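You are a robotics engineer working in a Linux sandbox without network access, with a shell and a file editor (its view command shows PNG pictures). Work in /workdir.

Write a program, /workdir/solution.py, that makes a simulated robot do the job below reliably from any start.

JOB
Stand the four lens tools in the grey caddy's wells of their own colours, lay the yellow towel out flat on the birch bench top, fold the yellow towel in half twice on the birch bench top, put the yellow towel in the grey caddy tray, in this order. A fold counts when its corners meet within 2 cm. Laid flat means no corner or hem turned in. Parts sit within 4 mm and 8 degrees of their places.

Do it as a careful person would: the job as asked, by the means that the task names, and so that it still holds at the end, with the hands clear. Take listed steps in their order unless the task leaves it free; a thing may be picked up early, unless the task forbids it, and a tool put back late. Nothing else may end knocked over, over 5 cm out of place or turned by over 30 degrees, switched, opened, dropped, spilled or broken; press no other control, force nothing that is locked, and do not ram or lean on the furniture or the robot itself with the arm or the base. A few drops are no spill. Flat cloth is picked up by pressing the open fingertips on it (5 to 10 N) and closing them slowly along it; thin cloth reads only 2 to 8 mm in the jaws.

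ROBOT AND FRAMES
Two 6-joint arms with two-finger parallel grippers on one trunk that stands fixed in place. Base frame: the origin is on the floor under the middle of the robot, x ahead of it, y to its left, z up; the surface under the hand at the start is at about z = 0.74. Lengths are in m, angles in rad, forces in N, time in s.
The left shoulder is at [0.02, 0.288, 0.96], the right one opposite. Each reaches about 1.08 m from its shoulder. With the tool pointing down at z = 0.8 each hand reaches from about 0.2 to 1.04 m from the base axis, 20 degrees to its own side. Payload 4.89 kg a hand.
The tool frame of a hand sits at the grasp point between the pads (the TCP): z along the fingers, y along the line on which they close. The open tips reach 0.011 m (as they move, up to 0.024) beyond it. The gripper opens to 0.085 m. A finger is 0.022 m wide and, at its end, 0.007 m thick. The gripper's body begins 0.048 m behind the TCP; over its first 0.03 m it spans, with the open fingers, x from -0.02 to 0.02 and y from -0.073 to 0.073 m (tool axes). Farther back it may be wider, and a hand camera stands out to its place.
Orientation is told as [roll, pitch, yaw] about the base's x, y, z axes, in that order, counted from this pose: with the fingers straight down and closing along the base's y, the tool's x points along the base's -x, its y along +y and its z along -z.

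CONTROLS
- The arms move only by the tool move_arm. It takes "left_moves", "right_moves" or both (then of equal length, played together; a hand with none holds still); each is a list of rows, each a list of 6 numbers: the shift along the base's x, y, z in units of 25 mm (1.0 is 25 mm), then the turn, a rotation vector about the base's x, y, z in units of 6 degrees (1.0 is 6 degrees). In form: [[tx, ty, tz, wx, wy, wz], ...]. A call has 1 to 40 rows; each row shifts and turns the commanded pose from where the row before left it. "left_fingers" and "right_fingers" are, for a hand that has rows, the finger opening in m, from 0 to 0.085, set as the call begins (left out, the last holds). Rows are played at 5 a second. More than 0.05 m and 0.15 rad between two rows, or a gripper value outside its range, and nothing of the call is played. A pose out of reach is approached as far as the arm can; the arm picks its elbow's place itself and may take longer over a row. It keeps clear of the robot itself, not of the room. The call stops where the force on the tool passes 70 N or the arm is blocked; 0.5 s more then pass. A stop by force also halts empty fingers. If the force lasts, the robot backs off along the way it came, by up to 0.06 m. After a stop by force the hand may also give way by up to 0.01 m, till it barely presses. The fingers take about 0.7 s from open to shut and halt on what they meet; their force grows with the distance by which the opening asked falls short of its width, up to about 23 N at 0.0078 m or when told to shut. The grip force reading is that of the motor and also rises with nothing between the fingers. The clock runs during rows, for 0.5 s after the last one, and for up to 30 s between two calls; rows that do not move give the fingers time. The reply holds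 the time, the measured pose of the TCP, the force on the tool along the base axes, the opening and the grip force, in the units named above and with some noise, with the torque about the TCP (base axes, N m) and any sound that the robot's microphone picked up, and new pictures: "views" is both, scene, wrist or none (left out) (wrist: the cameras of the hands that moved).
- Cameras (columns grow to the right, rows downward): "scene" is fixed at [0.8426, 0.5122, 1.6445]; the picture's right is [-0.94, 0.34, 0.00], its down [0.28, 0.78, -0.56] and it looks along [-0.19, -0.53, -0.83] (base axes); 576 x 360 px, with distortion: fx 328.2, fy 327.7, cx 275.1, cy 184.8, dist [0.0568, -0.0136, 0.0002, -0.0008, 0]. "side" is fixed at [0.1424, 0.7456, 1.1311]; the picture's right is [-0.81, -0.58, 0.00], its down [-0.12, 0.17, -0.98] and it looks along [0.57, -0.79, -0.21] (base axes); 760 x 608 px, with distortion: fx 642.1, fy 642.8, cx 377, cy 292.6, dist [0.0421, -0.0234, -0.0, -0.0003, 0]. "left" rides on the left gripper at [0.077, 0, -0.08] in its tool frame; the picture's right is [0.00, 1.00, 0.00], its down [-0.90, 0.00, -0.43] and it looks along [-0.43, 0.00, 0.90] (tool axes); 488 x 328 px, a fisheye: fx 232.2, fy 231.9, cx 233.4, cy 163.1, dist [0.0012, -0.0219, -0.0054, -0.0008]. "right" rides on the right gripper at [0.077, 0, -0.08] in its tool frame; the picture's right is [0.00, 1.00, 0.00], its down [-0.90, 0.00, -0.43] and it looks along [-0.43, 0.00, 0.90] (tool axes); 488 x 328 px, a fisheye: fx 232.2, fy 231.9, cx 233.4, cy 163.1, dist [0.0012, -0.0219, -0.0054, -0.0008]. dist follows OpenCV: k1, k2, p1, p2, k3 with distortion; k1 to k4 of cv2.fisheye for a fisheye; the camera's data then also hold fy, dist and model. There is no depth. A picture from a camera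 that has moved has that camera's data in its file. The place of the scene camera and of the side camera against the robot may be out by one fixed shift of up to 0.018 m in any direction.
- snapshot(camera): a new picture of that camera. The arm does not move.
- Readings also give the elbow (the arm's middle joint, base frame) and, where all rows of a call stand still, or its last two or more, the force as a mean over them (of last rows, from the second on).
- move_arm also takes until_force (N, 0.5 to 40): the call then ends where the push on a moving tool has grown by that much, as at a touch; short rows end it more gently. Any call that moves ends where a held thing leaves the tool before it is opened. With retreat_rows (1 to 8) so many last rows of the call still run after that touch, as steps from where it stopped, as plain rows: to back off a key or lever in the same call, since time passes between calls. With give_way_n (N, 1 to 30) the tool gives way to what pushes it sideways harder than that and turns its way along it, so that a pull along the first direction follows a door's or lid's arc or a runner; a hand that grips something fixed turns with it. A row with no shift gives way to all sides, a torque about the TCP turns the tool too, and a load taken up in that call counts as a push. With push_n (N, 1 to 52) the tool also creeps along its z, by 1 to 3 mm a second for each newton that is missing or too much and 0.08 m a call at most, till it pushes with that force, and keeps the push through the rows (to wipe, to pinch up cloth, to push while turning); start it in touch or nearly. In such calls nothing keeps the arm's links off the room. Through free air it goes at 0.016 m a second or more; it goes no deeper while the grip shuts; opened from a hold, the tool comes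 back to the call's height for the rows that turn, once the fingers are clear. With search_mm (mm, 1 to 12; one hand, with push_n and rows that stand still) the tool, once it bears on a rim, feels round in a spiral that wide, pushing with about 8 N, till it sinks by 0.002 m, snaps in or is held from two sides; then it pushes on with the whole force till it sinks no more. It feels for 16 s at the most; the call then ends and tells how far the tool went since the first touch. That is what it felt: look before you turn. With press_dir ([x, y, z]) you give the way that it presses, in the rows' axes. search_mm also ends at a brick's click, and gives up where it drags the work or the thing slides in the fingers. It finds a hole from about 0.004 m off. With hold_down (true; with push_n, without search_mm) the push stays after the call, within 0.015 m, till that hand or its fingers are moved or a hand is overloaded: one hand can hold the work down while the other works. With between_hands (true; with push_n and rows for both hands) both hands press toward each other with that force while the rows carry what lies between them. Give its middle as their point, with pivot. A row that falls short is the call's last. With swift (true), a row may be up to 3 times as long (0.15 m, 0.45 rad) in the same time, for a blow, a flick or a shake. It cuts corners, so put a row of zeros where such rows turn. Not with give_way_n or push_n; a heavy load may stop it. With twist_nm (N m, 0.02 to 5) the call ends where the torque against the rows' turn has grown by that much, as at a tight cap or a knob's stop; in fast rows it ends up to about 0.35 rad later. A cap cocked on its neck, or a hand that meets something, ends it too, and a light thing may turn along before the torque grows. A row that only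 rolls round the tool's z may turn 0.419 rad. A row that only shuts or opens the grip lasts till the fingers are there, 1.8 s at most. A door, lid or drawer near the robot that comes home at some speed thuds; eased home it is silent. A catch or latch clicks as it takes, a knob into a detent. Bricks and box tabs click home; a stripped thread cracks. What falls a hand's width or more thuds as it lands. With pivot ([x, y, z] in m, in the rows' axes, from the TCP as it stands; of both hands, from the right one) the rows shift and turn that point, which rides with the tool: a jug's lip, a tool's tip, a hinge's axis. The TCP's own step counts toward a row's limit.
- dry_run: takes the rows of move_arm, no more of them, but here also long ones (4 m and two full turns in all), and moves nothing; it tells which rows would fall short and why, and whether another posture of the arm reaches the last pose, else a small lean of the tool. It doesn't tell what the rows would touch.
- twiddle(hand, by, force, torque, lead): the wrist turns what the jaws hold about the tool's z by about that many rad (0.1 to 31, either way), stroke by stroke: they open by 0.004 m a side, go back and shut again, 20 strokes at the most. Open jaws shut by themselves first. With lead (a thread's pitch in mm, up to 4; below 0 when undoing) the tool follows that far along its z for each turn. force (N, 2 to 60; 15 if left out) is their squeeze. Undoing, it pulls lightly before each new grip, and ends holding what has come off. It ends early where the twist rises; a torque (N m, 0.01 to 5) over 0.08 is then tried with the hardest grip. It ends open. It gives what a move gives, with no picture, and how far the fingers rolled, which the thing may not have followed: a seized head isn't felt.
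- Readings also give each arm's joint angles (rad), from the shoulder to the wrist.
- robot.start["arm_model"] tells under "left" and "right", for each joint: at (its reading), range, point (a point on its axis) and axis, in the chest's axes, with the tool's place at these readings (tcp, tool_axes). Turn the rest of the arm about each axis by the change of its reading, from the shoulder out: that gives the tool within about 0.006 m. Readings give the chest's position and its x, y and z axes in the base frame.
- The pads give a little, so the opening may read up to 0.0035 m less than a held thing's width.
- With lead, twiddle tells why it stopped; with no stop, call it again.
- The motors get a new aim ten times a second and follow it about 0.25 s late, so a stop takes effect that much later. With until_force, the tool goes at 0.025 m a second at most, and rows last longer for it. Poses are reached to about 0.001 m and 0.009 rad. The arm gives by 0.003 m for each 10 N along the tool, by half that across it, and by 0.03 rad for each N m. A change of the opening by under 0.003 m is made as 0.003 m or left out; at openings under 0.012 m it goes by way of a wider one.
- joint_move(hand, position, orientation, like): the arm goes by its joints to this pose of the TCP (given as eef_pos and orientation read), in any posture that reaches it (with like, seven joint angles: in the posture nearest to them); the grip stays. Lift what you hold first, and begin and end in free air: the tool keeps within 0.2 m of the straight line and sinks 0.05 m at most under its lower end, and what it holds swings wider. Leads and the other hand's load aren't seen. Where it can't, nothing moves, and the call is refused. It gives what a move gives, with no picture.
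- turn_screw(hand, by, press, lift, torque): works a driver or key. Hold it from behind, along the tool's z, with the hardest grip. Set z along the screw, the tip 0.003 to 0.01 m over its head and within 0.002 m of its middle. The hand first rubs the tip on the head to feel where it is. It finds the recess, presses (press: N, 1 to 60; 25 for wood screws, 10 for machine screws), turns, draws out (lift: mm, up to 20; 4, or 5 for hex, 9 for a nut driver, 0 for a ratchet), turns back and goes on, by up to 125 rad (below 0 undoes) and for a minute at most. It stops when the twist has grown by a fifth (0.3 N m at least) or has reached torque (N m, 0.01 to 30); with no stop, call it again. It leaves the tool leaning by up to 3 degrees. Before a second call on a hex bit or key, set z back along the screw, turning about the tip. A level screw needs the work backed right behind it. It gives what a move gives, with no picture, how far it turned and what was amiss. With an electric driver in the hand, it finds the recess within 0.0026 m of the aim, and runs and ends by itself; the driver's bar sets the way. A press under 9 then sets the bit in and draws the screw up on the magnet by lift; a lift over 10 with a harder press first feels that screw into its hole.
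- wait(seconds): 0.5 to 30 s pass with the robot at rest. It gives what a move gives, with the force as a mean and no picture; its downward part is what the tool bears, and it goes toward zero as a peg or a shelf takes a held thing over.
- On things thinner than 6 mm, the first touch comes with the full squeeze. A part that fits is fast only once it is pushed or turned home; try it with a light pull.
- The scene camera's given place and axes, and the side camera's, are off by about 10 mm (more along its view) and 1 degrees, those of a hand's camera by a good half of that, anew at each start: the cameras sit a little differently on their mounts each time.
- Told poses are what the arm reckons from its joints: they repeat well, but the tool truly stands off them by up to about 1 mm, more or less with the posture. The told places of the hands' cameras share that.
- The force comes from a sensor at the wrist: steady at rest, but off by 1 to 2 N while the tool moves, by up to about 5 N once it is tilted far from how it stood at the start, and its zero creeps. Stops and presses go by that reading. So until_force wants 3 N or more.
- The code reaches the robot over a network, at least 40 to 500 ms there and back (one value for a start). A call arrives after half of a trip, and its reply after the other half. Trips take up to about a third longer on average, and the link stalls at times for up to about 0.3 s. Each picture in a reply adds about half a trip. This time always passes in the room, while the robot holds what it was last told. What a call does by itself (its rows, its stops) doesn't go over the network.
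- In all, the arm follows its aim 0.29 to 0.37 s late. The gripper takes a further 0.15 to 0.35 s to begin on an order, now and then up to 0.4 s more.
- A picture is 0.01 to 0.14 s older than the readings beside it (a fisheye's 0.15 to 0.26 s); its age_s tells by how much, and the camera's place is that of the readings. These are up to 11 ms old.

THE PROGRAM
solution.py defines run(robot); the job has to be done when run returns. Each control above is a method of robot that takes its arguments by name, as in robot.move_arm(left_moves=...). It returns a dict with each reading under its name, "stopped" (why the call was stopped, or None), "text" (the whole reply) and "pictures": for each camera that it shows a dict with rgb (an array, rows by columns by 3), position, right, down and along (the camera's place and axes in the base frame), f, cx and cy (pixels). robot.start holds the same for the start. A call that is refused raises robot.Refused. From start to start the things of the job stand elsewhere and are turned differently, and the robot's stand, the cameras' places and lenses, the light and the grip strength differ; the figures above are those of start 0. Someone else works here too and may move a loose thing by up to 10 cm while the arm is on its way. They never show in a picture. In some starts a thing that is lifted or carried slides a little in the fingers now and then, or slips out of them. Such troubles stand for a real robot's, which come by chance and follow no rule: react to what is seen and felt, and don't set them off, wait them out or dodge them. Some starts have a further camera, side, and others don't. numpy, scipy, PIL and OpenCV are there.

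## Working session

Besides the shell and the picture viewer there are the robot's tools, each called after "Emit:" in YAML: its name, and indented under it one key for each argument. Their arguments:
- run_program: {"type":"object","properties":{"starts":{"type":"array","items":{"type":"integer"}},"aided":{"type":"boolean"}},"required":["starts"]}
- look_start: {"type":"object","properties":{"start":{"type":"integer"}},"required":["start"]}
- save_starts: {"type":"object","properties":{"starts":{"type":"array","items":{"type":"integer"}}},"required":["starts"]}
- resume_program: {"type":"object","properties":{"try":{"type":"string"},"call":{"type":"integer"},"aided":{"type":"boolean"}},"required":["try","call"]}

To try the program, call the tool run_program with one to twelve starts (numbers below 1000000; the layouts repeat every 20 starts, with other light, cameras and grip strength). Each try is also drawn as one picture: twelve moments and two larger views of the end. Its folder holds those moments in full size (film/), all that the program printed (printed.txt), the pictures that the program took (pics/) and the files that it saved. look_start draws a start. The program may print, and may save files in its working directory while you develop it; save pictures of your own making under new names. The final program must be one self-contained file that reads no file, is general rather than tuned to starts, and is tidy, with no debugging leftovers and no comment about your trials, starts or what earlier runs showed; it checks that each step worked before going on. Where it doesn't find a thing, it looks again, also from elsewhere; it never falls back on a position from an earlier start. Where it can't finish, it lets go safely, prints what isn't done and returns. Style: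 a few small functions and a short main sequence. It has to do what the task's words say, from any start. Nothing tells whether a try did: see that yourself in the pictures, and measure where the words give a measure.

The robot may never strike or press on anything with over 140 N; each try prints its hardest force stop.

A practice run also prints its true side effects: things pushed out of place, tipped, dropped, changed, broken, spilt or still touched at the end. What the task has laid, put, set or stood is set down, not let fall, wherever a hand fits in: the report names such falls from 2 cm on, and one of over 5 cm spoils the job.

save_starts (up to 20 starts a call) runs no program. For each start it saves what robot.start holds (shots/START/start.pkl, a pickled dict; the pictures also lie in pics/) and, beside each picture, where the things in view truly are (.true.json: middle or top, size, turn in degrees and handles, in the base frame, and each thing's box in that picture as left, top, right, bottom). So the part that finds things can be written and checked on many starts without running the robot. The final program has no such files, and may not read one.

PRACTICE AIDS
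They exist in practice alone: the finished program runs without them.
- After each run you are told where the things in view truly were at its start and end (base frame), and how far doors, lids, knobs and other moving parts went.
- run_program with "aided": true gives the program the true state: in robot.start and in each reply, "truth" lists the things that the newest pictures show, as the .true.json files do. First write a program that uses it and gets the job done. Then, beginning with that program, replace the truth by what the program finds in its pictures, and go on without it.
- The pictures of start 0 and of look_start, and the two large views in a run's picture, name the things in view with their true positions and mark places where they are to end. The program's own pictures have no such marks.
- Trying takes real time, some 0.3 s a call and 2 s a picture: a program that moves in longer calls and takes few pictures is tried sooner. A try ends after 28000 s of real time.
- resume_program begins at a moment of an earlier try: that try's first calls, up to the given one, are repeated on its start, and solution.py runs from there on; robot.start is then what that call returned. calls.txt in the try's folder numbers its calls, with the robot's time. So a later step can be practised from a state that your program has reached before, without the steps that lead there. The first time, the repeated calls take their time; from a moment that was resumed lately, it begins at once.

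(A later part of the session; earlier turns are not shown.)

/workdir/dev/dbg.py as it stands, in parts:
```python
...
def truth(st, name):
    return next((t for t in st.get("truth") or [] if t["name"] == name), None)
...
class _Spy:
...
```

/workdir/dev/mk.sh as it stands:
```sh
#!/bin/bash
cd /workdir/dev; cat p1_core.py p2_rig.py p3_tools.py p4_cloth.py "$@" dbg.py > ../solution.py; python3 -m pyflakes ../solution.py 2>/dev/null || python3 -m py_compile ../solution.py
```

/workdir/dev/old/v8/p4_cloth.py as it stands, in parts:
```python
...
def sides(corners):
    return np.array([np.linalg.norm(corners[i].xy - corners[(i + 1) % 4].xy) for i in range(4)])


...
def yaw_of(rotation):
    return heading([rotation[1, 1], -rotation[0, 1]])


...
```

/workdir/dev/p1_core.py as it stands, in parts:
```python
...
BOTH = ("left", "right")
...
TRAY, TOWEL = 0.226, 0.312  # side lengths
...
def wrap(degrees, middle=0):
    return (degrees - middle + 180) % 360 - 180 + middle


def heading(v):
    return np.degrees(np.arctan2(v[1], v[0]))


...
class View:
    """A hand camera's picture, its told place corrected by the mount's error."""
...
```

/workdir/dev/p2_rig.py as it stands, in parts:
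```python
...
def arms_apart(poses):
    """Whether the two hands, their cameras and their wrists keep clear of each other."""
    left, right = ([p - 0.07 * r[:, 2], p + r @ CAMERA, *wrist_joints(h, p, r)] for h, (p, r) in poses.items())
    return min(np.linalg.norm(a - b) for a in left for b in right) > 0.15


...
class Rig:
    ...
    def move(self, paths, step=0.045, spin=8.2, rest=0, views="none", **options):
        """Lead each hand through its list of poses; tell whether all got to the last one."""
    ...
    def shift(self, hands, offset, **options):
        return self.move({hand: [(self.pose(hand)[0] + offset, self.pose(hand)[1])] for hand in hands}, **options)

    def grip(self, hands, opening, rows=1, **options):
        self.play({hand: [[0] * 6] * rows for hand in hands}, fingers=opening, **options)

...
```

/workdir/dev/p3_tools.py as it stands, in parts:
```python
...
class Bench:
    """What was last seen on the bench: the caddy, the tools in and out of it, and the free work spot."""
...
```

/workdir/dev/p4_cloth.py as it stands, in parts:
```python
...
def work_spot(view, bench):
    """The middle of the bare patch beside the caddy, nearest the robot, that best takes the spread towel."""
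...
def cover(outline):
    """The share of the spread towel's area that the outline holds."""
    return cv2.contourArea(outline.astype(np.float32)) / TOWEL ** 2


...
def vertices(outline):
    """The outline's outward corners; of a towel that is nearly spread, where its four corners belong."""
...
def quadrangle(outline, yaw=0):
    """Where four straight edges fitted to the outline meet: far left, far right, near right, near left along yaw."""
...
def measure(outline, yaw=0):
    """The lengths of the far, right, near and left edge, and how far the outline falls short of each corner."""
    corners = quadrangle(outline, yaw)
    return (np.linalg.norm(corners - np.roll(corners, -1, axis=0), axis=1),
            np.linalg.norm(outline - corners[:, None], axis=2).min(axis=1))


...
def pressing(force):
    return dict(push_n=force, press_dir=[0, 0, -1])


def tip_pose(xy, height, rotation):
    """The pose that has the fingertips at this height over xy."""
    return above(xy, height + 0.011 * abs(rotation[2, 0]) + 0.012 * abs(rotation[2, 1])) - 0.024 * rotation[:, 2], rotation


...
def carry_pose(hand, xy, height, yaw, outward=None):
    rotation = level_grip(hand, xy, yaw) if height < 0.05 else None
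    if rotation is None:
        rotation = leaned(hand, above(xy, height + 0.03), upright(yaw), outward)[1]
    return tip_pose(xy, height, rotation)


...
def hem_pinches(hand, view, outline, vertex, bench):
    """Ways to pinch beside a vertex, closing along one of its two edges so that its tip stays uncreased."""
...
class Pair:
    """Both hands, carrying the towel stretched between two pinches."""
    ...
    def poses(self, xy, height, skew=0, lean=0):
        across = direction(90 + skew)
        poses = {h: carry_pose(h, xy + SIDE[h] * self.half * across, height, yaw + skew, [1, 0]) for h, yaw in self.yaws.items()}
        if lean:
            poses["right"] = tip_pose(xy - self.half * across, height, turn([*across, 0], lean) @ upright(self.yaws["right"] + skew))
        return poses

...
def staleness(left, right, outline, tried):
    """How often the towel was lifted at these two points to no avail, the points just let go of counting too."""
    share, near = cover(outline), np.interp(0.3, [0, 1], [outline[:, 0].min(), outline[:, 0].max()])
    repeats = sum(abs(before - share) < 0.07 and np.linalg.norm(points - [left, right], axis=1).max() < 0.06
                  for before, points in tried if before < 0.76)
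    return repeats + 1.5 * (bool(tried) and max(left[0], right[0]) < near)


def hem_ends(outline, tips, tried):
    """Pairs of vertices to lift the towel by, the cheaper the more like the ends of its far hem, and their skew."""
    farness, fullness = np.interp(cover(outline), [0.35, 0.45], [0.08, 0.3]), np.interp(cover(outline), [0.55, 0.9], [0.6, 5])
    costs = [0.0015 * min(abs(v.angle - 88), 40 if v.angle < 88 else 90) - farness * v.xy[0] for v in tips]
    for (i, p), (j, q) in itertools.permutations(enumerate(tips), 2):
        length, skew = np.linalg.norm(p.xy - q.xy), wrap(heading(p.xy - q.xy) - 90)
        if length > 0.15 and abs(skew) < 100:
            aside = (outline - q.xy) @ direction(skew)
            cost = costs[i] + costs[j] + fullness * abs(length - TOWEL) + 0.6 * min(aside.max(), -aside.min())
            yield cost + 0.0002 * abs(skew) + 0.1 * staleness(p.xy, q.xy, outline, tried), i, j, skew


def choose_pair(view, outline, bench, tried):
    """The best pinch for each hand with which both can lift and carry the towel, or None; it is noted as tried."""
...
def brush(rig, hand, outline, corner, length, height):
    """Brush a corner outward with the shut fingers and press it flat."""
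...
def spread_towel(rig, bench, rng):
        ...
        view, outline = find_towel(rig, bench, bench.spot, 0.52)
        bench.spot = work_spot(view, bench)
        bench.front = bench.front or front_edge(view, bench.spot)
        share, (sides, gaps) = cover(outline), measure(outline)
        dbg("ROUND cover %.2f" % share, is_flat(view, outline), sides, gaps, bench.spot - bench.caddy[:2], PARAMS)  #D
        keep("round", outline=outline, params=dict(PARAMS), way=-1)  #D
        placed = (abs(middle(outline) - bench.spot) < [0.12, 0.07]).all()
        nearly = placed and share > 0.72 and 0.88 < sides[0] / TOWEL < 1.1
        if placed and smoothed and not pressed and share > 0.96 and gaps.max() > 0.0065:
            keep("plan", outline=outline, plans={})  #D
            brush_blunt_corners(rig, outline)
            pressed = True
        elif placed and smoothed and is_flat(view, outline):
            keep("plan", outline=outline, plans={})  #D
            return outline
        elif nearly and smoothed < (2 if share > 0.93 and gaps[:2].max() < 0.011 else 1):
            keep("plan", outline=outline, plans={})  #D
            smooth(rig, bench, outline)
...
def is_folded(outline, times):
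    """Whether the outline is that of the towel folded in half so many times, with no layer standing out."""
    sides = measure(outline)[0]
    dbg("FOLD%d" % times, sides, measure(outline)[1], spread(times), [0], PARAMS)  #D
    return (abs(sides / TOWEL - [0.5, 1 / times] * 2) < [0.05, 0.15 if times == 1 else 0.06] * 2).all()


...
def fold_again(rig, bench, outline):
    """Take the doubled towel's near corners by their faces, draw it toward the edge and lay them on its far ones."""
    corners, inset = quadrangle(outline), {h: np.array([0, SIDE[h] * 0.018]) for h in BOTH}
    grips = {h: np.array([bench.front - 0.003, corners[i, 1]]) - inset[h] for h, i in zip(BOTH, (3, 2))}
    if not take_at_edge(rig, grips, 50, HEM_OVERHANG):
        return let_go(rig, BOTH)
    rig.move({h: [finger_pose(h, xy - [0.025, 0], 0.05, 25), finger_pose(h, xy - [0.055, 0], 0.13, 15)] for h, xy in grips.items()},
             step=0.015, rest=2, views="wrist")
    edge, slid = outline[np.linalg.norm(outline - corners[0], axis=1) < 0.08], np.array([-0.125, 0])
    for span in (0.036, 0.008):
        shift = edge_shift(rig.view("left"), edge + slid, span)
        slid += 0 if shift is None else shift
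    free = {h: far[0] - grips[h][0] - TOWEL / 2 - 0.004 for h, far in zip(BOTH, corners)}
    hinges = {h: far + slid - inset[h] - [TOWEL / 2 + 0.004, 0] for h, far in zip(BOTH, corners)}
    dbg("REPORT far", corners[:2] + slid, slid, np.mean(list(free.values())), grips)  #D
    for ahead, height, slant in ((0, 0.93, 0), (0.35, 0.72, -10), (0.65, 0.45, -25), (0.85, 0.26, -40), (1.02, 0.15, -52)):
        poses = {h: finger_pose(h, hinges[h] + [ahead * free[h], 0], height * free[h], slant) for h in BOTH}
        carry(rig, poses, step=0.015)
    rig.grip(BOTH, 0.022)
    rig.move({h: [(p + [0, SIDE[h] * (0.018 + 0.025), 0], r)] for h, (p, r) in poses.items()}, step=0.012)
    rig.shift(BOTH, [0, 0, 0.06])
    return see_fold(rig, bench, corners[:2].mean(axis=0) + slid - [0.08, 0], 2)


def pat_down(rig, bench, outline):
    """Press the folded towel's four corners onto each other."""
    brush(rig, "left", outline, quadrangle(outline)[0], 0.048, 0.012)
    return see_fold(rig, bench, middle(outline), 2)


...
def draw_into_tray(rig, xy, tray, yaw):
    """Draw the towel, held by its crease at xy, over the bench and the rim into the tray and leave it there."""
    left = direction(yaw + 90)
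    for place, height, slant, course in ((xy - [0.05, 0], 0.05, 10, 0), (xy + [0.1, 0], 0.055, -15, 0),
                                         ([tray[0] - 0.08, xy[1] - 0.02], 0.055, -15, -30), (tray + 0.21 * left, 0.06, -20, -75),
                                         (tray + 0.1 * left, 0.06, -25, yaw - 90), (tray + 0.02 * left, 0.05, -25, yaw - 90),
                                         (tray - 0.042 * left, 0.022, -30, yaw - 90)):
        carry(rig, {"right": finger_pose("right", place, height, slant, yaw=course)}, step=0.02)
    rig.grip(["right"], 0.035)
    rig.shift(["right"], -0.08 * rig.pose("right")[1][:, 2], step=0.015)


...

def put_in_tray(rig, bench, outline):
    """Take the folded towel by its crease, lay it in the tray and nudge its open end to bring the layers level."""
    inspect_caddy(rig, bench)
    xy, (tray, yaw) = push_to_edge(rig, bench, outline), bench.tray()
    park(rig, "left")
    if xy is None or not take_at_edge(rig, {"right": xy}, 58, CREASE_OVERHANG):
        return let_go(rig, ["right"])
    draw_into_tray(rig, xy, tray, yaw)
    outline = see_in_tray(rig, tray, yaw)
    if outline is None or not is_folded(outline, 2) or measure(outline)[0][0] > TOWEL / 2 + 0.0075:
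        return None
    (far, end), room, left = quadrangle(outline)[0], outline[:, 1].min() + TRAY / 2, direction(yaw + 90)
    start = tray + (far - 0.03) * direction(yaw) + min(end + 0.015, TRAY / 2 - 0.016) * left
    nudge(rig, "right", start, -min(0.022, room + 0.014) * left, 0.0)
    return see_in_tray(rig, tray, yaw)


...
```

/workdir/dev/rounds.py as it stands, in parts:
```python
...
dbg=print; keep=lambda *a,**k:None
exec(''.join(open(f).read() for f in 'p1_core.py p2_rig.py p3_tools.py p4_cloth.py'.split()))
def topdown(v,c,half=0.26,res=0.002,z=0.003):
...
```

```bash
cd /workdir/dev; mkdir -p old/v19; cp p?_*.py e9.py old/v19/; python3 - <<'E'
s=open('p4_cloth.py').read()
def rep(a,b):
    global s
    assert s.count(a)==1,(s.count(a),a)
    s=s.replace(a,b)
rep('''    """Pairs of vertices to lift the towel by, the cheaper the more like the ends of its far hem, and their skew."""
''','''    """Pairs of vertices to lift the towel by, their cost and their skew.

    Cheap are the ends of the far hem and, where a corner is turned in, of the side hem that leads to it."""
''')
rep('''    for (i, p), (j, q) in itertools.permutations(enumerate(tips), 2):
        length, skew = np.linalg.norm(p.xy - q.xy), wrap(heading(p.xy - q.xy) - 90)
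        if length > 0.15 and abs(skew) < 100:
''','''    missing = [v.missing for v in tips]
    side_hem = ((0, 3), (2, 1), (1, 2), (3, 0))[np.argmax(missing)] if max(missing, default=0) > 0.008 else None
    for (i, p), (j, q) in itertools.permutations(enumerate(tips), 2):
        length, skew = np.linalg.norm(p.xy - q.xy), wrap(heading(p.xy - q.xy) - 90)
        if length > 0.15 and abs(skew) < (115 if (i, j) == side_hem else 100):
''')
rep('''            yield cost + 0.0002 * abs(skew) + 0.1 * staleness(p.xy, q.xy, outline, tried), i, j, skew
''','''            cost += 0.0002 * abs(skew) + 0.1 * staleness(p.xy, q.xy, outline, tried) - 0.3 * ((i, j) == side_hem)
            yield cost, i, j, skew
''')
rep('''        if placed and smoothed and not pressed and share > 0.96 and gaps.max() > 0.0065:
''','''        if placed and smoothed and not pressed and share > 0.96 and gaps.max() > 0.0065 and gaps[:2].max() < 0.011:
''')
rep('''    free = {h: far[0] - grips[h][0] - TOWEL / 2 - 0.004 for h, far in zip(BOTH, corners)}
''','''    free = {h: TOWEL / 2 - 0.0093 - (grips[h][0] - corners[i, 0]) / 2 for h, i in zip(BOTH, (3, 2))}
''')
rep('(1.02, 0.15, -52)','(1.01, 0.15, -52)')
rep('''    """Press the folded towel's four corners onto each other."""
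    brush(rig, "left", outline, quadrangle(outline)[0], 0.048, 0.012)
''','''    """Press the folded towel's four corners onto each other and its crease flat."""
    corners = quadrangle(outline)
    brush(rig, "left", outline, corners[0], 0.048, 0.012)
    crease = np.maximum(corners[2:].mean(axis=0) + [0.014, 0], [bench.front + 0.008, -np.inf])
    for opening in (0.07, 0.016):
        rig.move({"left": [carry_pose("left", crease, height, 0) for height in (0.045, 0.025)]}, fingers=opening, step=0.03)
        rig.move({"left": [carry_pose("left", crease, 0.01, 0)]}, step=0.01)
        rig.grip(["left"], None, rows=6, **pressing(8))
        rig.shift(["left"], [0, 0, 0.04], step=0.025)
''')
rep('''    if outline is None or not is_folded(outline, 2) or measure(outline)[0][0] > TOWEL / 2 + 0.0075:
        return None
''','''    if outline is None or not kept_folds(outline):
        return None
''')
rep('''def put_in_tray(rig''','''def kept_folds(outline):
    """Whether the towel in the tray is still square: a layer that slid lengthens its far edge and shortens its crease."""
    far, crease, *_ = sides = measure(outline)[0]
    dbg("FOLD2", sides, measure(outline)[1], spread(2), [0], PARAMS)  #D
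    return sides.min() > 0.43 * TOWEL and sides.max() < 0.53 * TOWEL and far < min(TOWEL / 2, crease) + 0.0075


def put_in_tray(rig''')
open('p4_cloth.py','w').write(s)
E
cat > e9.py <<'E'


PARAMS, PATIENCE = {}, 620
WATCH = set()
def spread(folds):
    t = _Spy.it.truth.get("yellow towel")
    if not t: return None
    c = np.array(t["own_corners"]); d = sorted(round(1000 * np.linalg.norm(a - b)) for a, b in itertools.combinations(c, 2))
    return "TRUE", (d[:2] if folds == 1 else d), t["top_z"]
E
cat > fz.py <<'E'
import sys; A=sys.argv; sys.argv=['x']
exec(open('rounds.py').read().split("def panels")[0])
for r in A[1].split(','):
  for run in sorted(glob.glob('../runs/%s_start*'%r),key=lambda r:int(r.split('start')[-1])):
    try: L=pickle.load(open(run+'/log.pkl','rb'))
    except Exception: continue
    m=[e for e in L if e['tag']=='mounts']
    if not m: continue
    m=m[0]; last=None
    for e in L:
        if e['tag']=='pic' and 'left' in e['st']['pictures']: last=e
        if e['tag']=='round' and cover(e['outline'])>0.9 and measure(e['outline'])[1].max()>0.011:
            o=e['outline']; v=View(last['st']['pictures']['left'],m['mounts']['left']); b=Bench(m['caddy']); b.spot=work_spot(v,b)
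            tips=vertices(o); tr=[]; p=choose_pair(v,o,b,tr)
            ids=[int(np.argmin([np.linalg.norm(t.xy-x) for t in tips])) for x in tr[0][1]] if p else None
            print(run.split('start')[-1],last['n'],'%.2f'%cover(o),(1000*measure(o)[1]).round(),ids,p and [round(yaw_of(q.rotation)) for q in p.values()])
E
timeout 550 python3 fz.py 055
```

```text
192 375 1.01 [ 2. 12.  4.  3.] [2, 1] [-3, 88]
193 102 0.97 [ 4. 13.  7. 50.] [0, 1] [6, 5]
193 118 1.00 [ 2. 13.  5. 24.] [0, 1] [5, 6]
193 176 1.00 [ 4. 14.  4. 15.] [0, 1] [1, 1]
193 187 1.01 [ 4. 13.  3. 19.] [0, 1] [2, 2]
193 219 1.01 [25.  3. 13.  2.] [0, 3] [-90, 1]
193 230 1.02 [25.  2. 13.  3.] [0, 3] [-90, -89]
193 257 1.01 [ 4. 12.  3. 17.] [0, 1] [-1, -1]
193 268 1.02 [ 5. 13.  2. 17.] [0, 1] [-1, -1]
193 295 1.01 [14.  3. 11.  5.] [0, 3] [-90, 1]
193 306 1.02 [15.  3.  4.  4.] [0, 3] [-90, 0]
198 268 0.97 [ 6.  7. 13.  6.] [1, 2] [-81, -86]
198 279 0.97 [ 6.  6. 13.  6.] [1, 2] [-81, -85]
198 291 0.98 [ 5.  4. 15.  6.] [1, 2] [-84, -89]
198 297 0.97 [ 6.  3. 15.  7.] [1, 2] [-81, -87]
200 98 0.97 [ 5.  4.  4. 51.] [3, 0] [96, 96]
201 102 1.00 [23.  4.  5.  4.] [0, 3] [-90, -90]
201 108 1.00 [23.  4.  5.  5.] [0, 3] [-90, -90]
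201 247 1.00 [ 5. 16.  4.  4.] [2, 1] [92, 93]
201 253 1.00 [ 4. 14.  3.  4.] [2, 1] [92, 92]
```

```bash
cd /workdir/dev; cat > fz2.py <<'E'
import sys; A=sys.argv; sys.argv=['x']
exec(open('rounds.py').read().split("def panels")[0])
L=pickle.load(open('../runs/055_start193/log.pkl','rb'))
m=[e for e in L if e['tag']=='mounts'][0]
for e in L:
    if e['tag']=='pic' and 'left' in e['st']['pictures']: last=e
    if e['tag']=='round' and last['n'] in (187,268):
        o=e['outline']; v=View(last['st']['pictures']['left'],m['mounts']['left']); b=Bench(m['caddy']); b.spot=work_spot(v,b)
        tips=vertices(o); print([t.xy.round(3) for t in tips], b.spot)
        print([(round(c,3),i,j,round(s)) for c,i,j,s in hem_ends(o,tips,[])])
        for i,j in ((3,0),(0,3),(3,2),(2,3)):
          for l,r in itertools.product(hem_pinches('left',v,o,tips[i],b),hem_pinches('right',v,o,tips[j],b)):
            plans={'left':l,'right':r}; carried=Pair(None,plans).poses(b.spot,0.16)
            print(i,j,round(yaw_of(l.rotation)),round(yaw_of(r.rotation)),arms_apart({h: tip_pose(p.xy, 0, p.rotation) for h, p in plans.items()}),arms_apart(carried),[round(yaw_of(r)) for _,r in carried.values()])
          print(i,j,len(hem_pinches('left',v,o,tips[i],b)),len(hem_pinches('right',v,o,tips[j],b)))
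E
python3 fz2.py | head -70
```

```text
[array([0.831, 0.342]), array([0.841, 0.027]), array([0.528, 0.017]), array([0.512, 0.331])] [0.70501898 0.17067637]
[(np.float64(-0.475), 0, 1, 2), (np.float64(0.391), 0, 2, -43), (np.float64(-0.344), 0, 3, -88), (np.float64(-0.383), 1, 2, -88), (np.float64(-0.382), 2, 1, 92), (np.float64(-0.643), 3, 0, 92), (np.float64(0.418), 3, 1, 47), (np.float64(-0.295), 3, 2, 3)]
3 0 3 0
0 3 2 -87 True True [93, 4]
0 3 2 93 True True [93, -176]
0 3 2 3 True True [86, 86]
0 3 92 -87 True True [-180, 1]
0 3 92 93 True True [-180, -179]
0 3 92 3 True True [173, 84]
0 3 -88 -87 True True [0, 1]
0 3 -88 93 True True [0, -179]
0 3 -88 3 True True [-7, 84]
0 3 3 3
3 2 -87 2 True True [-83, 6]
3 2 -87 -88 True True [-86, -87]
3 2 -87 92 True True [-86, 93]
3 2 93 2 True True [97, 6]
3 2 93 -88 False False [94, -87]
3 2 93 92 True True [94, 93]
3 2 3 2 True True [-1, -1]
3 2 3 -88 True True [-3, -94]
3 2 3 92 True True [-3, 86]
3 2 3 3
2 3 2 -87 False True [-174, 97]
2 3 2 93 False True [-174, -83]
2 3 2 3 False True [179, 179]
2 3 -88 -87 False True [93, 94]
2 3 -88 93 False False [93, -86]
2 3 -88 3 False True [86, 177]
2 3 92 -87 False True [-87, 94]
2 3 92 93 False True [-87, -86]
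2 3 92 3 False True [-94, 177]
2 3 3 3
[array([0.841, 0.332]), array([0.836, 0.017]), array([0.522, 0.018]), array([0.523, 0.334])] [0.70501898 0.17067637]
[(np.float64(-0.477), 0, 1, -1), (np.float64(0.412), 0, 2, -45), (np.float64(-0.352), 0, 3, -90), (np.float64(-0.376), 1, 2, -90), (np.float64(-0.376), 2, 1, 90), (np.float64(-0.652), 3, 0, 90), (np.float64(0.408), 3, 1, 45), (np.float64(-0.286), 3, 2, 0)]
3 0 3 0
0 3 -1 -90 True True [93, 3]
0 3 -1 90 True True [93, -177]
0 3 -1 0 True True [86, 87]
0 3 89 -90 True True [180, 0]
0 3 89 90 True True [180, -180]
0 3 89 0 True True [173, 84]
0 3 -91 -90 True True [0, 0]
0 3 -91 90 True True [0, -180]
0 3 -91 0 True True [-7, 84]
0 3 3 3
3 2 -90 0 True True [-84, 6]
3 2 90 0 True True [96, 6]
3 2 0 0 True True [0, 0]
3 2 3 1
2 3 0 -90 False True [-174, 96]
2 3 0 90 False True [-174, -84]
2 3 0 0 False True [180, 180]
2 3 1 3
```

```bash
cd /workdir/dev; sed -i 's/(tray - 0.042 \* left, 0.022/(tray - 0.035 * left, 0.022/' p4_cloth.py; ./mk.sh e9.py; timeout 300 python3 mock.py 0.7 -0.2 1; tail -5 /tmp/mock/dbg.txt | cut -c1-200; grep -c '' /tmp/mock/dbg.txt
```

```text
NEAR 7
REACH 8 3 left [ 0.557 -0.548  1.   ] [ 0.43 -0.83 -0.35]
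REACH 8 4 left [ 0.561 -0.56   0.96 ] [ 0.43 -0.85 -0.31]
REACH 8 5 left [ 0.561 -0.56   0.96 ] [ 0.43 -0.85 -0.31]
REACH 8 6 left [ 0.561 -0.56   0.96 ] [ 0.43 -0.85 -0.31]
JOINT 8 6 left [ 0.561 -0.56   0.96 ] [ 0.43 -0.85 -0.31] -0.04 3 0.012
NEAR 8
REACH 9 0 left [ 0.559 -0.562  0.957] [ 0.46 -0.87 -0.19]
REACH 9 1 left [ 0.557 -0.564  0.953] [ 0.48 -0.87 -0.06]
REACH 9 2 left [ 0.555 -0.566  0.95 ] [ 0.49 -0.87  0.06]
REACH 9 3 left [ 0.553 -0.568  0.946] [ 0.49 -0.85  0.19]
JOINT 9 3 left [ 0.553 -0.568  0.946] [ 0.49 -0.85  0.19] -0.04 3 0.056
REACH 9 4 left [ 0.551 -0.57   0.943] [ 0.48 -0.82  0.31]
REACH 9 5 left [ 0.549 -0.572  0.939] [ 0.45 -0.78  0.43]
REACH 9 6 left [ 0.547 -0.574  0.936] [ 0.42 -0.73  0.54]
REACH 9 7 left [ 0.545 -0.576  0.932] [ 0.37 -0.67  0.64]
JOINT 9 7 left [ 0.545 -0.576  0.932] [ 0.37 -0.67  0.64] -0.04 3 0.126
REACH 9 8 left [ 0.543 -0.578  0.929] [ 0.32 -0.6   0.73]
REACH 9 9 left [ 0.541 -0.58   0.925] [ 0.25 -0.53  0.81]
REACH 9 10 left [ 0.539 -0.582  0.922] [ 0.27 -0.62  0.73]
REACH 9 11 left [ 0.537 -0.584  0.918] [ 0.29 -0.71  0.64]
JOINT 9 11 left [ 0.537 -0.584  0.918] [ 0.29 -0.71  0.64] -0.04 3 0.131
REACH 9 12 left [ 0.535 -0.586  0.915] [ 0.31 -0.78  0.54]
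REACH 9 13 left [ 0.533 -0.588  0.911] [ 0.33 -0.84  0.43]
REACH 9 14 left [ 0.531 -0.59   0.908] [ 0.35 -0.89  0.31]
REACH 9 15 left [ 0.529 -0.592  0.904] [ 0.36 -0.91  0.19]
JOINT 9 15 left [ 0.529 -0.592  0.904] [ 0.36 -0.91  0.19] -0.03 3 0.071
REACH 9 16 left [ 0.527 -0.594  0.901] [ 0.37 -0.93  0.06]
REACH 9 17 left [ 0.525 -0.596  0.897] [ 0.38 -0.92 -0.06]
REACH 9 18 left [ 0.523 -0.598  0.894] [ 0.39 -0.9  -0.19]
REACH 9 19 left [ 0.521 -0.6    0.89 ] [ 0.39 -0.87 -0.31]
JOINT 9 19 left [ 0.521 -0.6    0.89 ] [ 0.39 -0.87 -0.31] -0.04 3 0.035
REACH 9 20 left [ 0.521 -0.6    0.89 ] [ 0.39 -0.87 -0.31]
REACH 9 21 left [ 0.521 -0.6    0.89 ] [ 0.39 -0.87 -0.31]
JOINT 9 21 left [ 0.521 -0.6    0.89 ] [ 0.39 -0.87 -0.31] -0.04 3 0.035
REACH 10 0 left [ 0.521 -0.601  0.891] [ 0.43 -0.88 -0.19]
REACH 10 1 left [ 0.521 -0.602  0.891] [ 0.46 -0.89 -0.06]
REACH 10 2 left [ 0.521 -0.603  0.892] [ 0.47 -0.88  0.06]
REACH 10 3 left [ 0.521 -0.604  0.892] [ 0.47 -0.86  0.19]
JOINT 10 3 left [ 0.521 -0.604  0.892] [ 0.47 -0.86  0.19] -0.04 3 0.079
REACH 10 4 left [ 0.521 -0.605  0.893] [ 0.46 -0.83  0.31]
REACH 10 5 left [ 0.521 -0.606  0.893] [ 0.44 -0.79  0.43]
REACH 10 6 left [ 0.521 -0.607  0.894] [ 0.4  -0.74  0.54]
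REACH 10 7 left [ 0.521 -0.608  0.894] [ 0.36 -0.68  0.64]
JOINT 10 7 left [ 0.521 -0.608  0.894] [ 0.36 -0.68  0.64] -0.04 3 0.145
REACH 10 8 left [ 0.521 -0.609  0.895] [ 0.3  -0.61  0.73]
REACH 10 9 left [ 0.521 -0.61   0.895] [ 0.24 -0.54  0.81]
REACH 10 10 left [ 0.521 -0.611  0.896] [ 0.25 -0.63  0.73]
REACH 10 11 left [ 0.521 -0.612  0.896] [ 0.27 -0.72  0.64]
JOINT 10 11 left [ 0.521 -0.612  0.896] [ 0.27 -0.72  0.64] -0.04 3 0.147
REACH 10 12 left [ 0.521 -0.613  0.897] [ 0.28 -0.79  0.54]
REACH 10 13 left [ 0.521 -0.614  0.897] [ 0.3  -0.85  0.43]
REACH 10 14 left [ 0.521 -0.615  0.898] [ 0.32 -0.9   0.31]
REACH 10 15 left [ 0.521 -0.616  0.898] [ 0.33 -0.93  0.19]
JOINT 10 15 left [ 0.521 -0.616  0.898] [ 0.33 -0.93  0.19] -0.03 3 0.087
REACH 10 16 left [ 0.521 -0.617  0.899] [ 0.35 -0.94  0.06]
REACH 10 17 left [ 0.521 -0.618  0.899] [ 0.36 -0.93 -0.07]
REACH 10 18 left [ 0.521 -0.619  0.9  ] [ 0.37 -0.91 -0.19]
REACH 10 19 left [ 0.521 -0.62   0.9  ] [ 0.39 -0.87 -0.31]
JOINT 10 19 left [ 0.521 -0.62   0.9  ] [ 0.39 -0.87 -0.31] -0.04 3 0.052
REACH 10 20 left [ 0.521 -0.62   0.9  ] [ 0.39 -0.87 -0.31]
REACH 10 21 left [ 0.521 -0.62   0.9  ] [ 0.39 -0.87 -0.31]
JOINT 10 21 left [ 0.521 -0.62   0.9  ] [ 0.39 -0.87 -0.31] -0.04 3 0.052
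NEAR 10
REACH 11 0 left [ 0.521 -0.576  0.904] [ 0.42 -0.84 -0.34]
JOINT 11 3 left [ 0.518 -0.444  0.918] [ 0.5  -0.74 -0.46] -1.09 3 0.0
JOINT 11 7 left [ 0.515 -0.268  0.935] [ 0.54 -0.58 -0.61] -1.66 3 0.0
JOINT 11 11 left [ 0.511 -0.092  0.953] [ 0.51 -0.41 -0.76] -2.02 3 0.0
JOINT 11 15 left [0.508 0.084 0.97 ] [ 0.41 -0.25 -0.88] -2.22 3 0.0
JOINT 11 19 left [0.504 0.26  0.988] [ 0.25 -0.12 -0.96] -2.24 3 0.0
JOINT 11 23 left [0.501 0.436 1.006] [ 0.05 -0.02 -1.  ] -2.11 3 0.0
JOINT 11 24 left [0.5  0.48 1.01] [-0.  0. -1.] -2.05 3 0.0
JOINT 18 3 left [0.507 0.31  1.036] [ 0.08 -0.16 -0.98] -2.05 3 0.0
JOINT 18 7 left [0.514 0.139 1.062] [ 0.17 -0.32 -0.93] -1.98 3 0.0
JOINT 18 11 left [ 0.522 -0.031  1.088] [ 0.24 -0.46 -0.85] -1.83 3 0.0
JOINT 18 15 left [ 0.529 -0.202  1.114] [ 0.31 -0.59 -0.75] -1.55 3 0.0
JOINT 18 19 left [ 0.536 -0.372  1.14 ] [ 0.37 -0.7  -0.61] -1.1 3 0.0
JOINT 18 23 left [ 0.541 -0.5    1.16 ] [ 0.4  -0.77 -0.5 ] -0.41 3 0.0
JOINT 18 24 left [ 0.541 -0.5    1.16 ] [ 0.4  -0.77 -0.5 ] -0.41 3 0.0
NEAR 18
REACH 19 3 left [ 0.557 -0.548  1.   ] [ 0.43 -0.83 -0.35]
JOINT 19 3 left [ 0.557 -0.548  1.   ] [ 0.43 -0.83 -0.35] -0.12 3 0.0
REACH 19 4 left [ 0.561 -0.56   0.96 ] [ 0.43 -0.85 -0.31]
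REACH 19 5 left [ 0.561 -0.56   0.96 ] [ 0.43 -0.85 -0.31]
REACH 19 6 left [ 0.561 -0.56   0.96 ] [ 0.43 -0.85 -0.31]
JOINT 19 6 left [ 0.561 -0.56   0.96 ] [ 0.43 -0.85 -0.31] -0.03 3 0.012
NEAR 19
REACH 20 0 left [ 0.559 -0.562  0.957] [ 0.46 -0.87 -0.19]
REACH 20 1 left [ 0.557 -0.564  0.953] [ 0.48 -0.87 -0.06]
REACH 20 2 left [ 0.555 -0.566  0.95 ] [ 0.49 -0.87  0.06]
REACH 20 3 left [ 0.553 -0.568  0.946] [ 0.49 -0.85  0.19]
JOINT 20 3 left [ 0.553 -0.568  0.946] [ 0.49 -0.85  0.19] -0.04 3 0.056
REACH 20 4 left [ 0.551 -0.57   0.943] [ 0.48 -0.82  0.31]
REACH 20 5 left [ 0.549 -0.572  0.939] [ 0.45 -0.78  0.43]
REACH 20 6 left [ 0.547 -0.574  0.936] [ 0.42 -0.73  0.54]
REACH 20 7 left [ 0.545 -0.576  0.932] [ 0.37 -0.67  0.64]
JOINT 20 7 left [ 0.545 -0.576  0.932] [ 0.37 -0.67  0.64] -0.04 3 0.126
REACH 20 8 left [ 0.543 -0.578  0.929] [ 0.32 -0.6   0.73]
REACH 20 9 left [ 0.541 -0.58   0.925] [ 0.25 -0.53  0.81]
REACH 20 10 left [ 0.539 -0.582  0.922] [ 0.27 -0.62  0.73]
REACH 20 11 left [ 0.537 -0.584  0.918] [ 0.29 -0.71  0.64]
JOINT 20 11 left [ 0.537 -0.584  0.918] [ 0.29 -0.71  0.64] -0.04 3 0.131
REACH 20 12 left [ 0.535 -0.586  0.915] [ 0.31 -0.78  0.54]
REACH 20 13 left [ 0.533 -0.588  0.911] [ 0.33 -0.84  0.43]
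REACH 20 14 left [ 0.531 -0.59   0.908] [ 0.35 -0.89  0.31]
REACH 20 15 left [ 0.529 -0.592  0.904] [ 0.36 -0.91  0.19]
JOINT 20 15 left [ 0.529 -0.592  0.904] [ 0.36 -0.91  0.19] -0.03 3 0.071
REACH 20 16 left [ 0.527 -0.594  0.901] [ 0.37 -0.93  0.06]
REACH 20 17 left [ 0.525 -0.596  0.897] [ 0.38 -0.92 -0.06]
REACH 20 18 left [ 0.523 -0.598  0.894] [ 0.39 -0.9  -0.19]
REACH 20 19 left [ 0.521 -0.6    0.89 ] [ 0.39 -0.87 -0.31]
JOINT 20 19 left [ 0.521 -0.6    0.89 ] [ 0.39 -0.87 -0.31] -0.04 3 0.034
REACH 20 20 left [ 0.521 -0.6    0.89 ] [ 0.39 -0.87 -0.31]
REACH 20 21 left [ 0.521 -0.6    0.89 ] [ 0.39 -0.87 -0.31]
JOINT 20 21 left [ 0.521 -0.6    0.89 ] [ 0.39 -0.87 -0.31] -0.04 3 0.034
REACH 21 0 left [ 0.521 -0.601  0.891] [ 0.43 -0.88 -0.19]
REACH 21 1 left [ 0.521 -0.602  0.891] [ 0.46 -0.89 -0.07]
REACH 21 2 left [ 0.521 -0.603  0.892] [ 0.47 -0.88  0.06]
REACH 21 3 left [ 0.521 -0.604  0.892] [ 0.47 -0.86  0.19]
JOINT 21 3 left [ 0.521 -0.604  0.892] [ 0.47 -0.86  0.19] -0.04 3 0.079
REACH 21 4 left [ 0.521 -0.605  0.893] [ 0.46 -0.83  0.31]
REACH 21 5 left [ 0.521 -0.606  0.893] [ 0.44 -0.79  0.43]
REACH 21 6 left [ 0.521 -0.607  0.894] [ 0.4  -0.74  0.54]
REACH 21 7 left [ 0.521 -0.608  0.894] [ 0.36 -0.68  0.64]
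JOINT 21 7 left [ 0.521 -0.608  0.894] [ 0.36 -0.68  0.64] -0.04 3 0.145
REACH 21 8 left [ 0.521 -0.609  0.895] [ 0.3  -0.61  0.73]
REACH 21 9 left [ 0.521 -0.61   0.895] [ 0.24 -0.54  0.81]
REACH 21 10 left [ 0.521 -0.611  0.896] [ 0.25 -0.63  0.73]
REACH 21 11 left [ 0.521 -0.612  0.896] [ 0.27 -0.72  0.64]
JOINT 21 11 left [ 0.521 -0.612  0.896] [ 0.27 -0.72  0.64] -0.04 3 0.147
REACH 21 12 left [ 0.521 -0.613  0.896] [ 0.28 -0.79  0.54]
REACH 21 13 left [ 0.521 -0.614  0.897] [ 0.3  -0.85  0.43]
REACH 21 14 left [ 0.521 -0.615  0.897] [ 0.32 -0.9   0.31]
REACH 21 15 left [ 0.521 -0.616  0.898] [ 0.33 -0.93  0.19]
JOINT 21 15 left [ 0.521 -0.616  0.898] [ 0.33 -0.93  0.19] -0.03 3 0.087
REACH 21 16 left [ 0.521 -0.617  0.898] [ 0.35 -0.94  0.06]
REACH 21 17 left [ 0.521 -0.618  0.899] [ 0.36 -0.93 -0.07]
REACH 21 18 left [ 0.521 -0.619  0.899] [ 0.37 -0.91 -0.19]
REACH 21 19 left [ 0.521 -0.62   0.9  ] [ 0.39 -0.87 -0.31]
JOINT 21 19 left [ 0.521 -0.62   0.9  ] [ 0.39 -0.87 -0.31] -0.04 3 0.052
REACH 21 20 left [ 0.521 -0.62   0.9  ] [ 0.39 -0.87 -0.31]
REACH 21 21 left [ 0.521 -0.62   0.9  ] [ 0.39 -0.87 -0.31]
JOINT 21 21 left [ 0.521 -0.62   0.9  ] [ 0.39 -0.87 -0.31] -0.04 3 0.052
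NEAR 21
REACH 22 0 left [ 0.521 -0.576  0.904] [ 0.42 -0.84 -0.34]
JOINT 22 3 left [ 0.518 -0.444  0.918] [ 0.49 -0.74 -0.46] -1.09 3 0.0
JOINT 22 7 left [ 0.515 -0.268  0.935] [ 0.54 -0.58 -0.61] -1.66 3 0.0
JOINT 22 11 left [ 0.511 -0.092  0.953] [ 0.51 -0.41 -0.76] -2.02 3 0.0
JOINT 22 15 left [0.508 0.084 0.97 ] [ 0.41 -0.25 -0.88] -2.22 3 0.0
JOINT 22 19 left [0.504 0.26  0.988] [ 0.25 -0.12 -0.96] -2.24 3 0.0
JOINT 22 23 left [0.501 0.436 1.006] [ 0.05 -0.02 -1.  ] -2.11 3 0.0
JOINT 22 24 left [0.5  0.48 1.01] [-0. -0. -1.] -2.05 3 0.0
JOINT 29 3 left [0.507 0.31  1.036] [ 0.08 -0.16 -0.98] -2.05 3 0.0
JOINT 29 7 left [0.514 0.139 1.062] [ 0.17 -0.32 -0.93] -1.98 3 0.0
JOINT 29 11 left [ 0.522 -0.031  1.088] [ 0.24 -0.46 -0.85] -1.83 3 0.0
JOINT 29 15 left [ 0.529 -0.202  1.114] [ 0.31 -0.59 -0.75] -1.55 3 0.0
JOINT 29 19 left [ 0.536 -0.372  1.14 ] [ 0.37 -0.7  -0.61] -1.1 3 0.0
JOINT 29 23 left [ 0.541 -0.5    1.16 ] [ 0.4  -0.77 -0.5 ] -0.42 3 0.0
JOINT 29 24 left [ 0.541 -0.5    1.16 ] [ 0.4  -0.77 -0.5 ] -0.42 3 0.0
NEAR 29
REACH 30 3 left [ 0.557 -0.548  1.   ] [ 0.43 -0.83 -0.35]
JOINT 30 3 left [ 0.557 -0.548  1.   ] [ 0.43 -0.83 -0.35] -0.12 3 0.0
REACH 30 4 left [ 0.561 -0.56   0.96 ] [ 0.43 -0.85 -0.31]
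REACH 30 5 left [ 0.561 -0.56   0.96 ] [ 0.43 -0.85 -0.31]
REACH 30 6 left [ 0.561 -0.56   0.96 ] [ 0.43 -0.85 -0.31]
JOINT 30 6 left [ 0.561 -0.56   0.96 ] [ 0.43 -0.85 -0.31] -0.04 3 0.012
NEAR 30
REACH 31 0 left [ 0.559 -0.562  0.956] [ 0.46 -0.87 -0.19]
REACH 31 1 left [ 0.557 -0.564  0.953] [ 0.48 -0.87 -0.06]
REACH 31 2 left [ 0.555 -0.566  0.95 ] [ 0.49 -0.87  0.06]
REACH 31 3 left [ 0.553 -0.568  0.946] [ 0.49 -0.85  0.19]
JOINT 31 3 left [ 0.553 -0.568  0.946] [ 0.49 -0.85  0.19] -0.04 3 0.056
REACH 31 4 left [ 0.551 -0.57   0.943] [ 0.48 -0.82  0.31]
REACH 31 5 left [ 0.549 -0.572  0.939] [ 0.45 -0.78  0.43]
REACH 31 6 left [ 0.547 -0.574  0.936] [ 0.42 -0.73  0.54]
REACH 31 7 left [ 0.545 -0.576  0.932] [ 0.37 -0.67  0.64]
JOINT 31 7 left [ 0.545 -0.576  0.932] [ 0.37 -0.67  0.64] -0.04 3 0.126
REACH 31 8 left [ 0.543 -0.578  0.929] [ 0.32 -0.6   0.73]
REACH 31 9 left [ 0.541 -0.58   0.925] [ 0.25 -0.53  0.81]
REACH 31 10 left [ 0.539 -0.582  0.922] [ 0.27 -0.62  0.73]
REACH 31 11 left [ 0.537 -0.584  0.918] [ 0.29 -0.71  0.64]
JOINT 31 11 left [ 0.537 -0.584  0.918] [ 0.29 -0.71  0.64] -0.04 3 0.131
REACH 31 12 left [ 0.535 -0.586  0.915] [ 0.31 -0.78  0.54]
REACH 31 13 left [ 0.533 -0.588  0.911] [ 0.33 -0.84  0.43]
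REACH 31 14 left [ 0.531 -0.59   0.908] [ 0.35 -0.89  0.31]
REACH 31 15 left [ 0.529 -0.592  0.904] [ 0.36 -0.91  0.19]
JOINT 31 15 left [ 0.529 -0.592  0.904] [ 0.36 -0.91  0.19] -0.03 3 0.071
REACH 31 16 left [ 0.527 -0.594  0.901] [ 0.37 -0.93  0.06]
REACH 31 17 left [ 0.525 -0.596  0.897] [ 0.38 -0.92 -0.06]
REACH 31 18 left [ 0.523 -0.598  0.894] [ 0.39 -0.9  -0.19]
REACH 31 19 left [ 0.521 -0.6    0.89 ] [ 0.39 -0.87 -0.31]
JOINT 31 19 left [ 0.521 -0.6    0.89 ] [ 0.39 -0.87 -0.31] -0.04 3 0.034
REACH 31 20 left [ 0.521 -0.6    0.89 ] [ 0.39 -0.87 -0.31]
REACH 31 21 left [ 0.521 -0.6    0.89 ] [ 0.39 -0.87 -0.31]
JOINT 31 21 left [ 0.521 -0.6    0.89 ] [ 0.39 -0.87 -0.31] -0.04 3 0.034
REACH 32 0 left [ 0.521 -0.601  0.89 ] [ 0.43 -0.88 -0.19]
REACH 32 1 left [ 0.521 -0.602  0.891] [ 0.46 -0.89 -0.07]
REACH 32 2 left [ 0.521 -0.603  0.891] [ 0.47 -0.88  0.06]
REACH 32 3 left [ 0.521 -0.604  0.892] [ 0.47 -0.86  0.19]
JOINT 32 3 left [ 0.521 -0.604  0.892] [ 0.47 -0.86  0.19] -0.04 3 0.078
REACH 32 4 left [ 0.521 -0.605  0.892] [ 0.46 -0.83  0.31]
REACH 32 5 left [ 0.521 -0.606  0.893] [ 0.44 -0.79  0.43]
REACH 32 6 left [ 0.521 -0.607  0.893] [ 0.4  -0.74  0.54]
REACH 32 7 left [ 0.521 -0.608  0.894] [ 0.36 -0.68  0.64]
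JOINT 32 7 left [ 0.521 -0.608  0.894] [ 0.36 -0.68  0.64] -0.04 3 0.145
REACH 32 8 left [ 0.521 -0.609  0.894] [ 0.3  -0.61  0.73]
REACH 32 9 left [ 0.521 -0.61   0.895] [ 0.24 -0.54  0.81]
REACH 32 10 left [ 0.521 -0.611  0.895] [ 0.25 -0.63  0.73]
REACH 32 11 left [ 0.521 -0.612  0.896] [ 0.27 -0.72  0.64]
JOINT 32 11 left [ 0.521 -0.612  0.896] [ 0.27 -0.72  0.64] -0.04 3 0.147
REACH 32 12 left [ 0.521 -0.613  0.896] [ 0.28 -0.79  0.54]
REACH 32 13 left [ 0.521 -0.614  0.897] [ 0.3  -0.85  0.43]
REACH 32 14 left [ 0.521 -0.615  0.897] [ 0.32 -0.9   0.31]
REACH 32 15 left [ 0.521 -0.616  0.898] [ 0.33 -0.93  0.19]
JOINT 32 15 left [ 0.521 -0.616  0.898] [ 0.33 -0.93  0.19] -0.03 3 0.087
REACH 32 16 left [ 0.521 -0.617  0.898] [ 0.35 -0.94  0.06]
REACH 32 17 left [ 0.521 -0.618  0.899] [ 0.36 -0.93 -0.06]
REACH 32 18 left [ 0.521 -0.619  0.899] [ 0.37 -0.91 -0.19]
REACH 32 19 left [ 0.521 -0.62   0.9  ] [ 0.39 -0.87 -0.31]
JOINT 32 19 left [ 0.521 -0.62   0.9  ] [ 0.39 -0.87 -0.31] -0.04 3 0.051
REACH 32 20 left [ 0.521 -0.62   0.9  ] [ 0.39 -0.87 -0.31]
REACH 32 21 left [ 0.521 -0.62   0.9  ] [ 0.39 -0.87 -0.31]
JOINT 32 21 left [ 0.521 -0.62   0.9  ] [ 0.39 -0.87 -0.31] -0.04 3 0.051
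NEAR 32
                                                                              ~~~~~~~~~~~~~~~~~~~~~~~~~^^
    return umr_maximum(a, axis, None, out, keepdims, initial, where)
ValueError: zero-size array to reduction operation maximum which has no identity

53
numpy/_core/fromnumeric.py:3860: RuntimeWarning: Mean of empty slice.
  return _methods._mean(a, axis=axis, dtype=dtype,
numpy/_core/_methods.py:144: RuntimeWarning: invalid value encountered in scalar divide
  ret = ret.dtype.type(ret / rcount)
Traceback (most recent call last):
  File "/workdir/dev/mock.py", line 79, in <module>
    S['run'](Mock()); print('done')
    ~~~~~~~~^^^^^^^^
  File "/workdir/solution.py", line 1393, in run
    _run(_Spy(robot))
    ~~~~^^^^^^^^^^^^^
  File "/workdir/solution.py", line 1332, in run
    bench = survey(rig)
  File "/workdir/solution.py", line 395, in survey
    agreed = calibrate(rig, "left", caddy, [((0.04, 0.2), 0.42, 0), ((0.06, 0.14), 0.22, 0),
  File "/workdir/solution.py", line 381, in calibrate
    dbg("calibrated", hand, len(seen), fit, np.median(abs(misfit(fit)[:-9])), abs(misfit(fit)[:-9]).max())  #D
                                                                              ~~~~~~~~~~~~~~~~~~~~~~~~~^^
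ValueError: zero-size array to reduction operation maximum which has no identity
```

```bash
cd /workdir/dev; grep -n 'argv\|bx\|by' mock.py | cut -c1-200 | head -8
```

```text
8:bx,by=(float(a) for a in sys.argv[1:3]); front=bx-0.3325; wells=np.array([front+0.134,by-0.5,0])
19:        s.shapes=[c+np.array(q) for q in ([(0.1,0),(0.03,0.03),(0,0.1),(-0.1,0.02),(-0.02,-0.1)],[(-0.14,0.21),(-0.14,-0.21),(0.08,0.02)])+([(a,a),(a,-a),(-a+0.03,-a),(-a+0.03,a)],)+(sq,)*int(sys.a
27:        f[(xy[:,0]>front)&(xy[:,0]<front+0.665)&(xy[:,1]>by-0.7)&(xy[:,1]<by+0.7)]=(190,157,107)
```

```bash
cd /workdir/dev; timeout 400 python3 mock.py 0.83 0.27 1 > /tmp/mock.out 2>&1; tail -4 /tmp/mock.out | cut -c1-200; grep -c '' /tmp/mock.out; grep -v '^#' /tmp/mock/dbg.txt | tail -12 | cut -c1-200
```

```text
done
1
inspect [0.0008, 0.0024, -0.0019] [0.0, -0.0001, 0.0015]
   feet [0.006, 0.006, 0.007, 0.006]
REPORT push 0.054 0.0123
   clings left 0.0
   clings right 0.0
REPORT push -0.0002 -0.0416
REPORT slant 58
REPORT tray [-0.0737, -0.0791] [0.0845, 0.079] None
FOLD2 [0.1566, 0.1572, 0.1569, 0.1572] [0.0003, 0.0009, 0.0016, 0.0007] None [0] {}
REPORT tray [-0.062, -0.0791] [0.0963, 0.079] None
inspect [0.0008, 0.0024, -0.0031] [-0.0, 0.0, -0.0002]
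   feet [0.006, 0.006, 0.007, 0.006]
```

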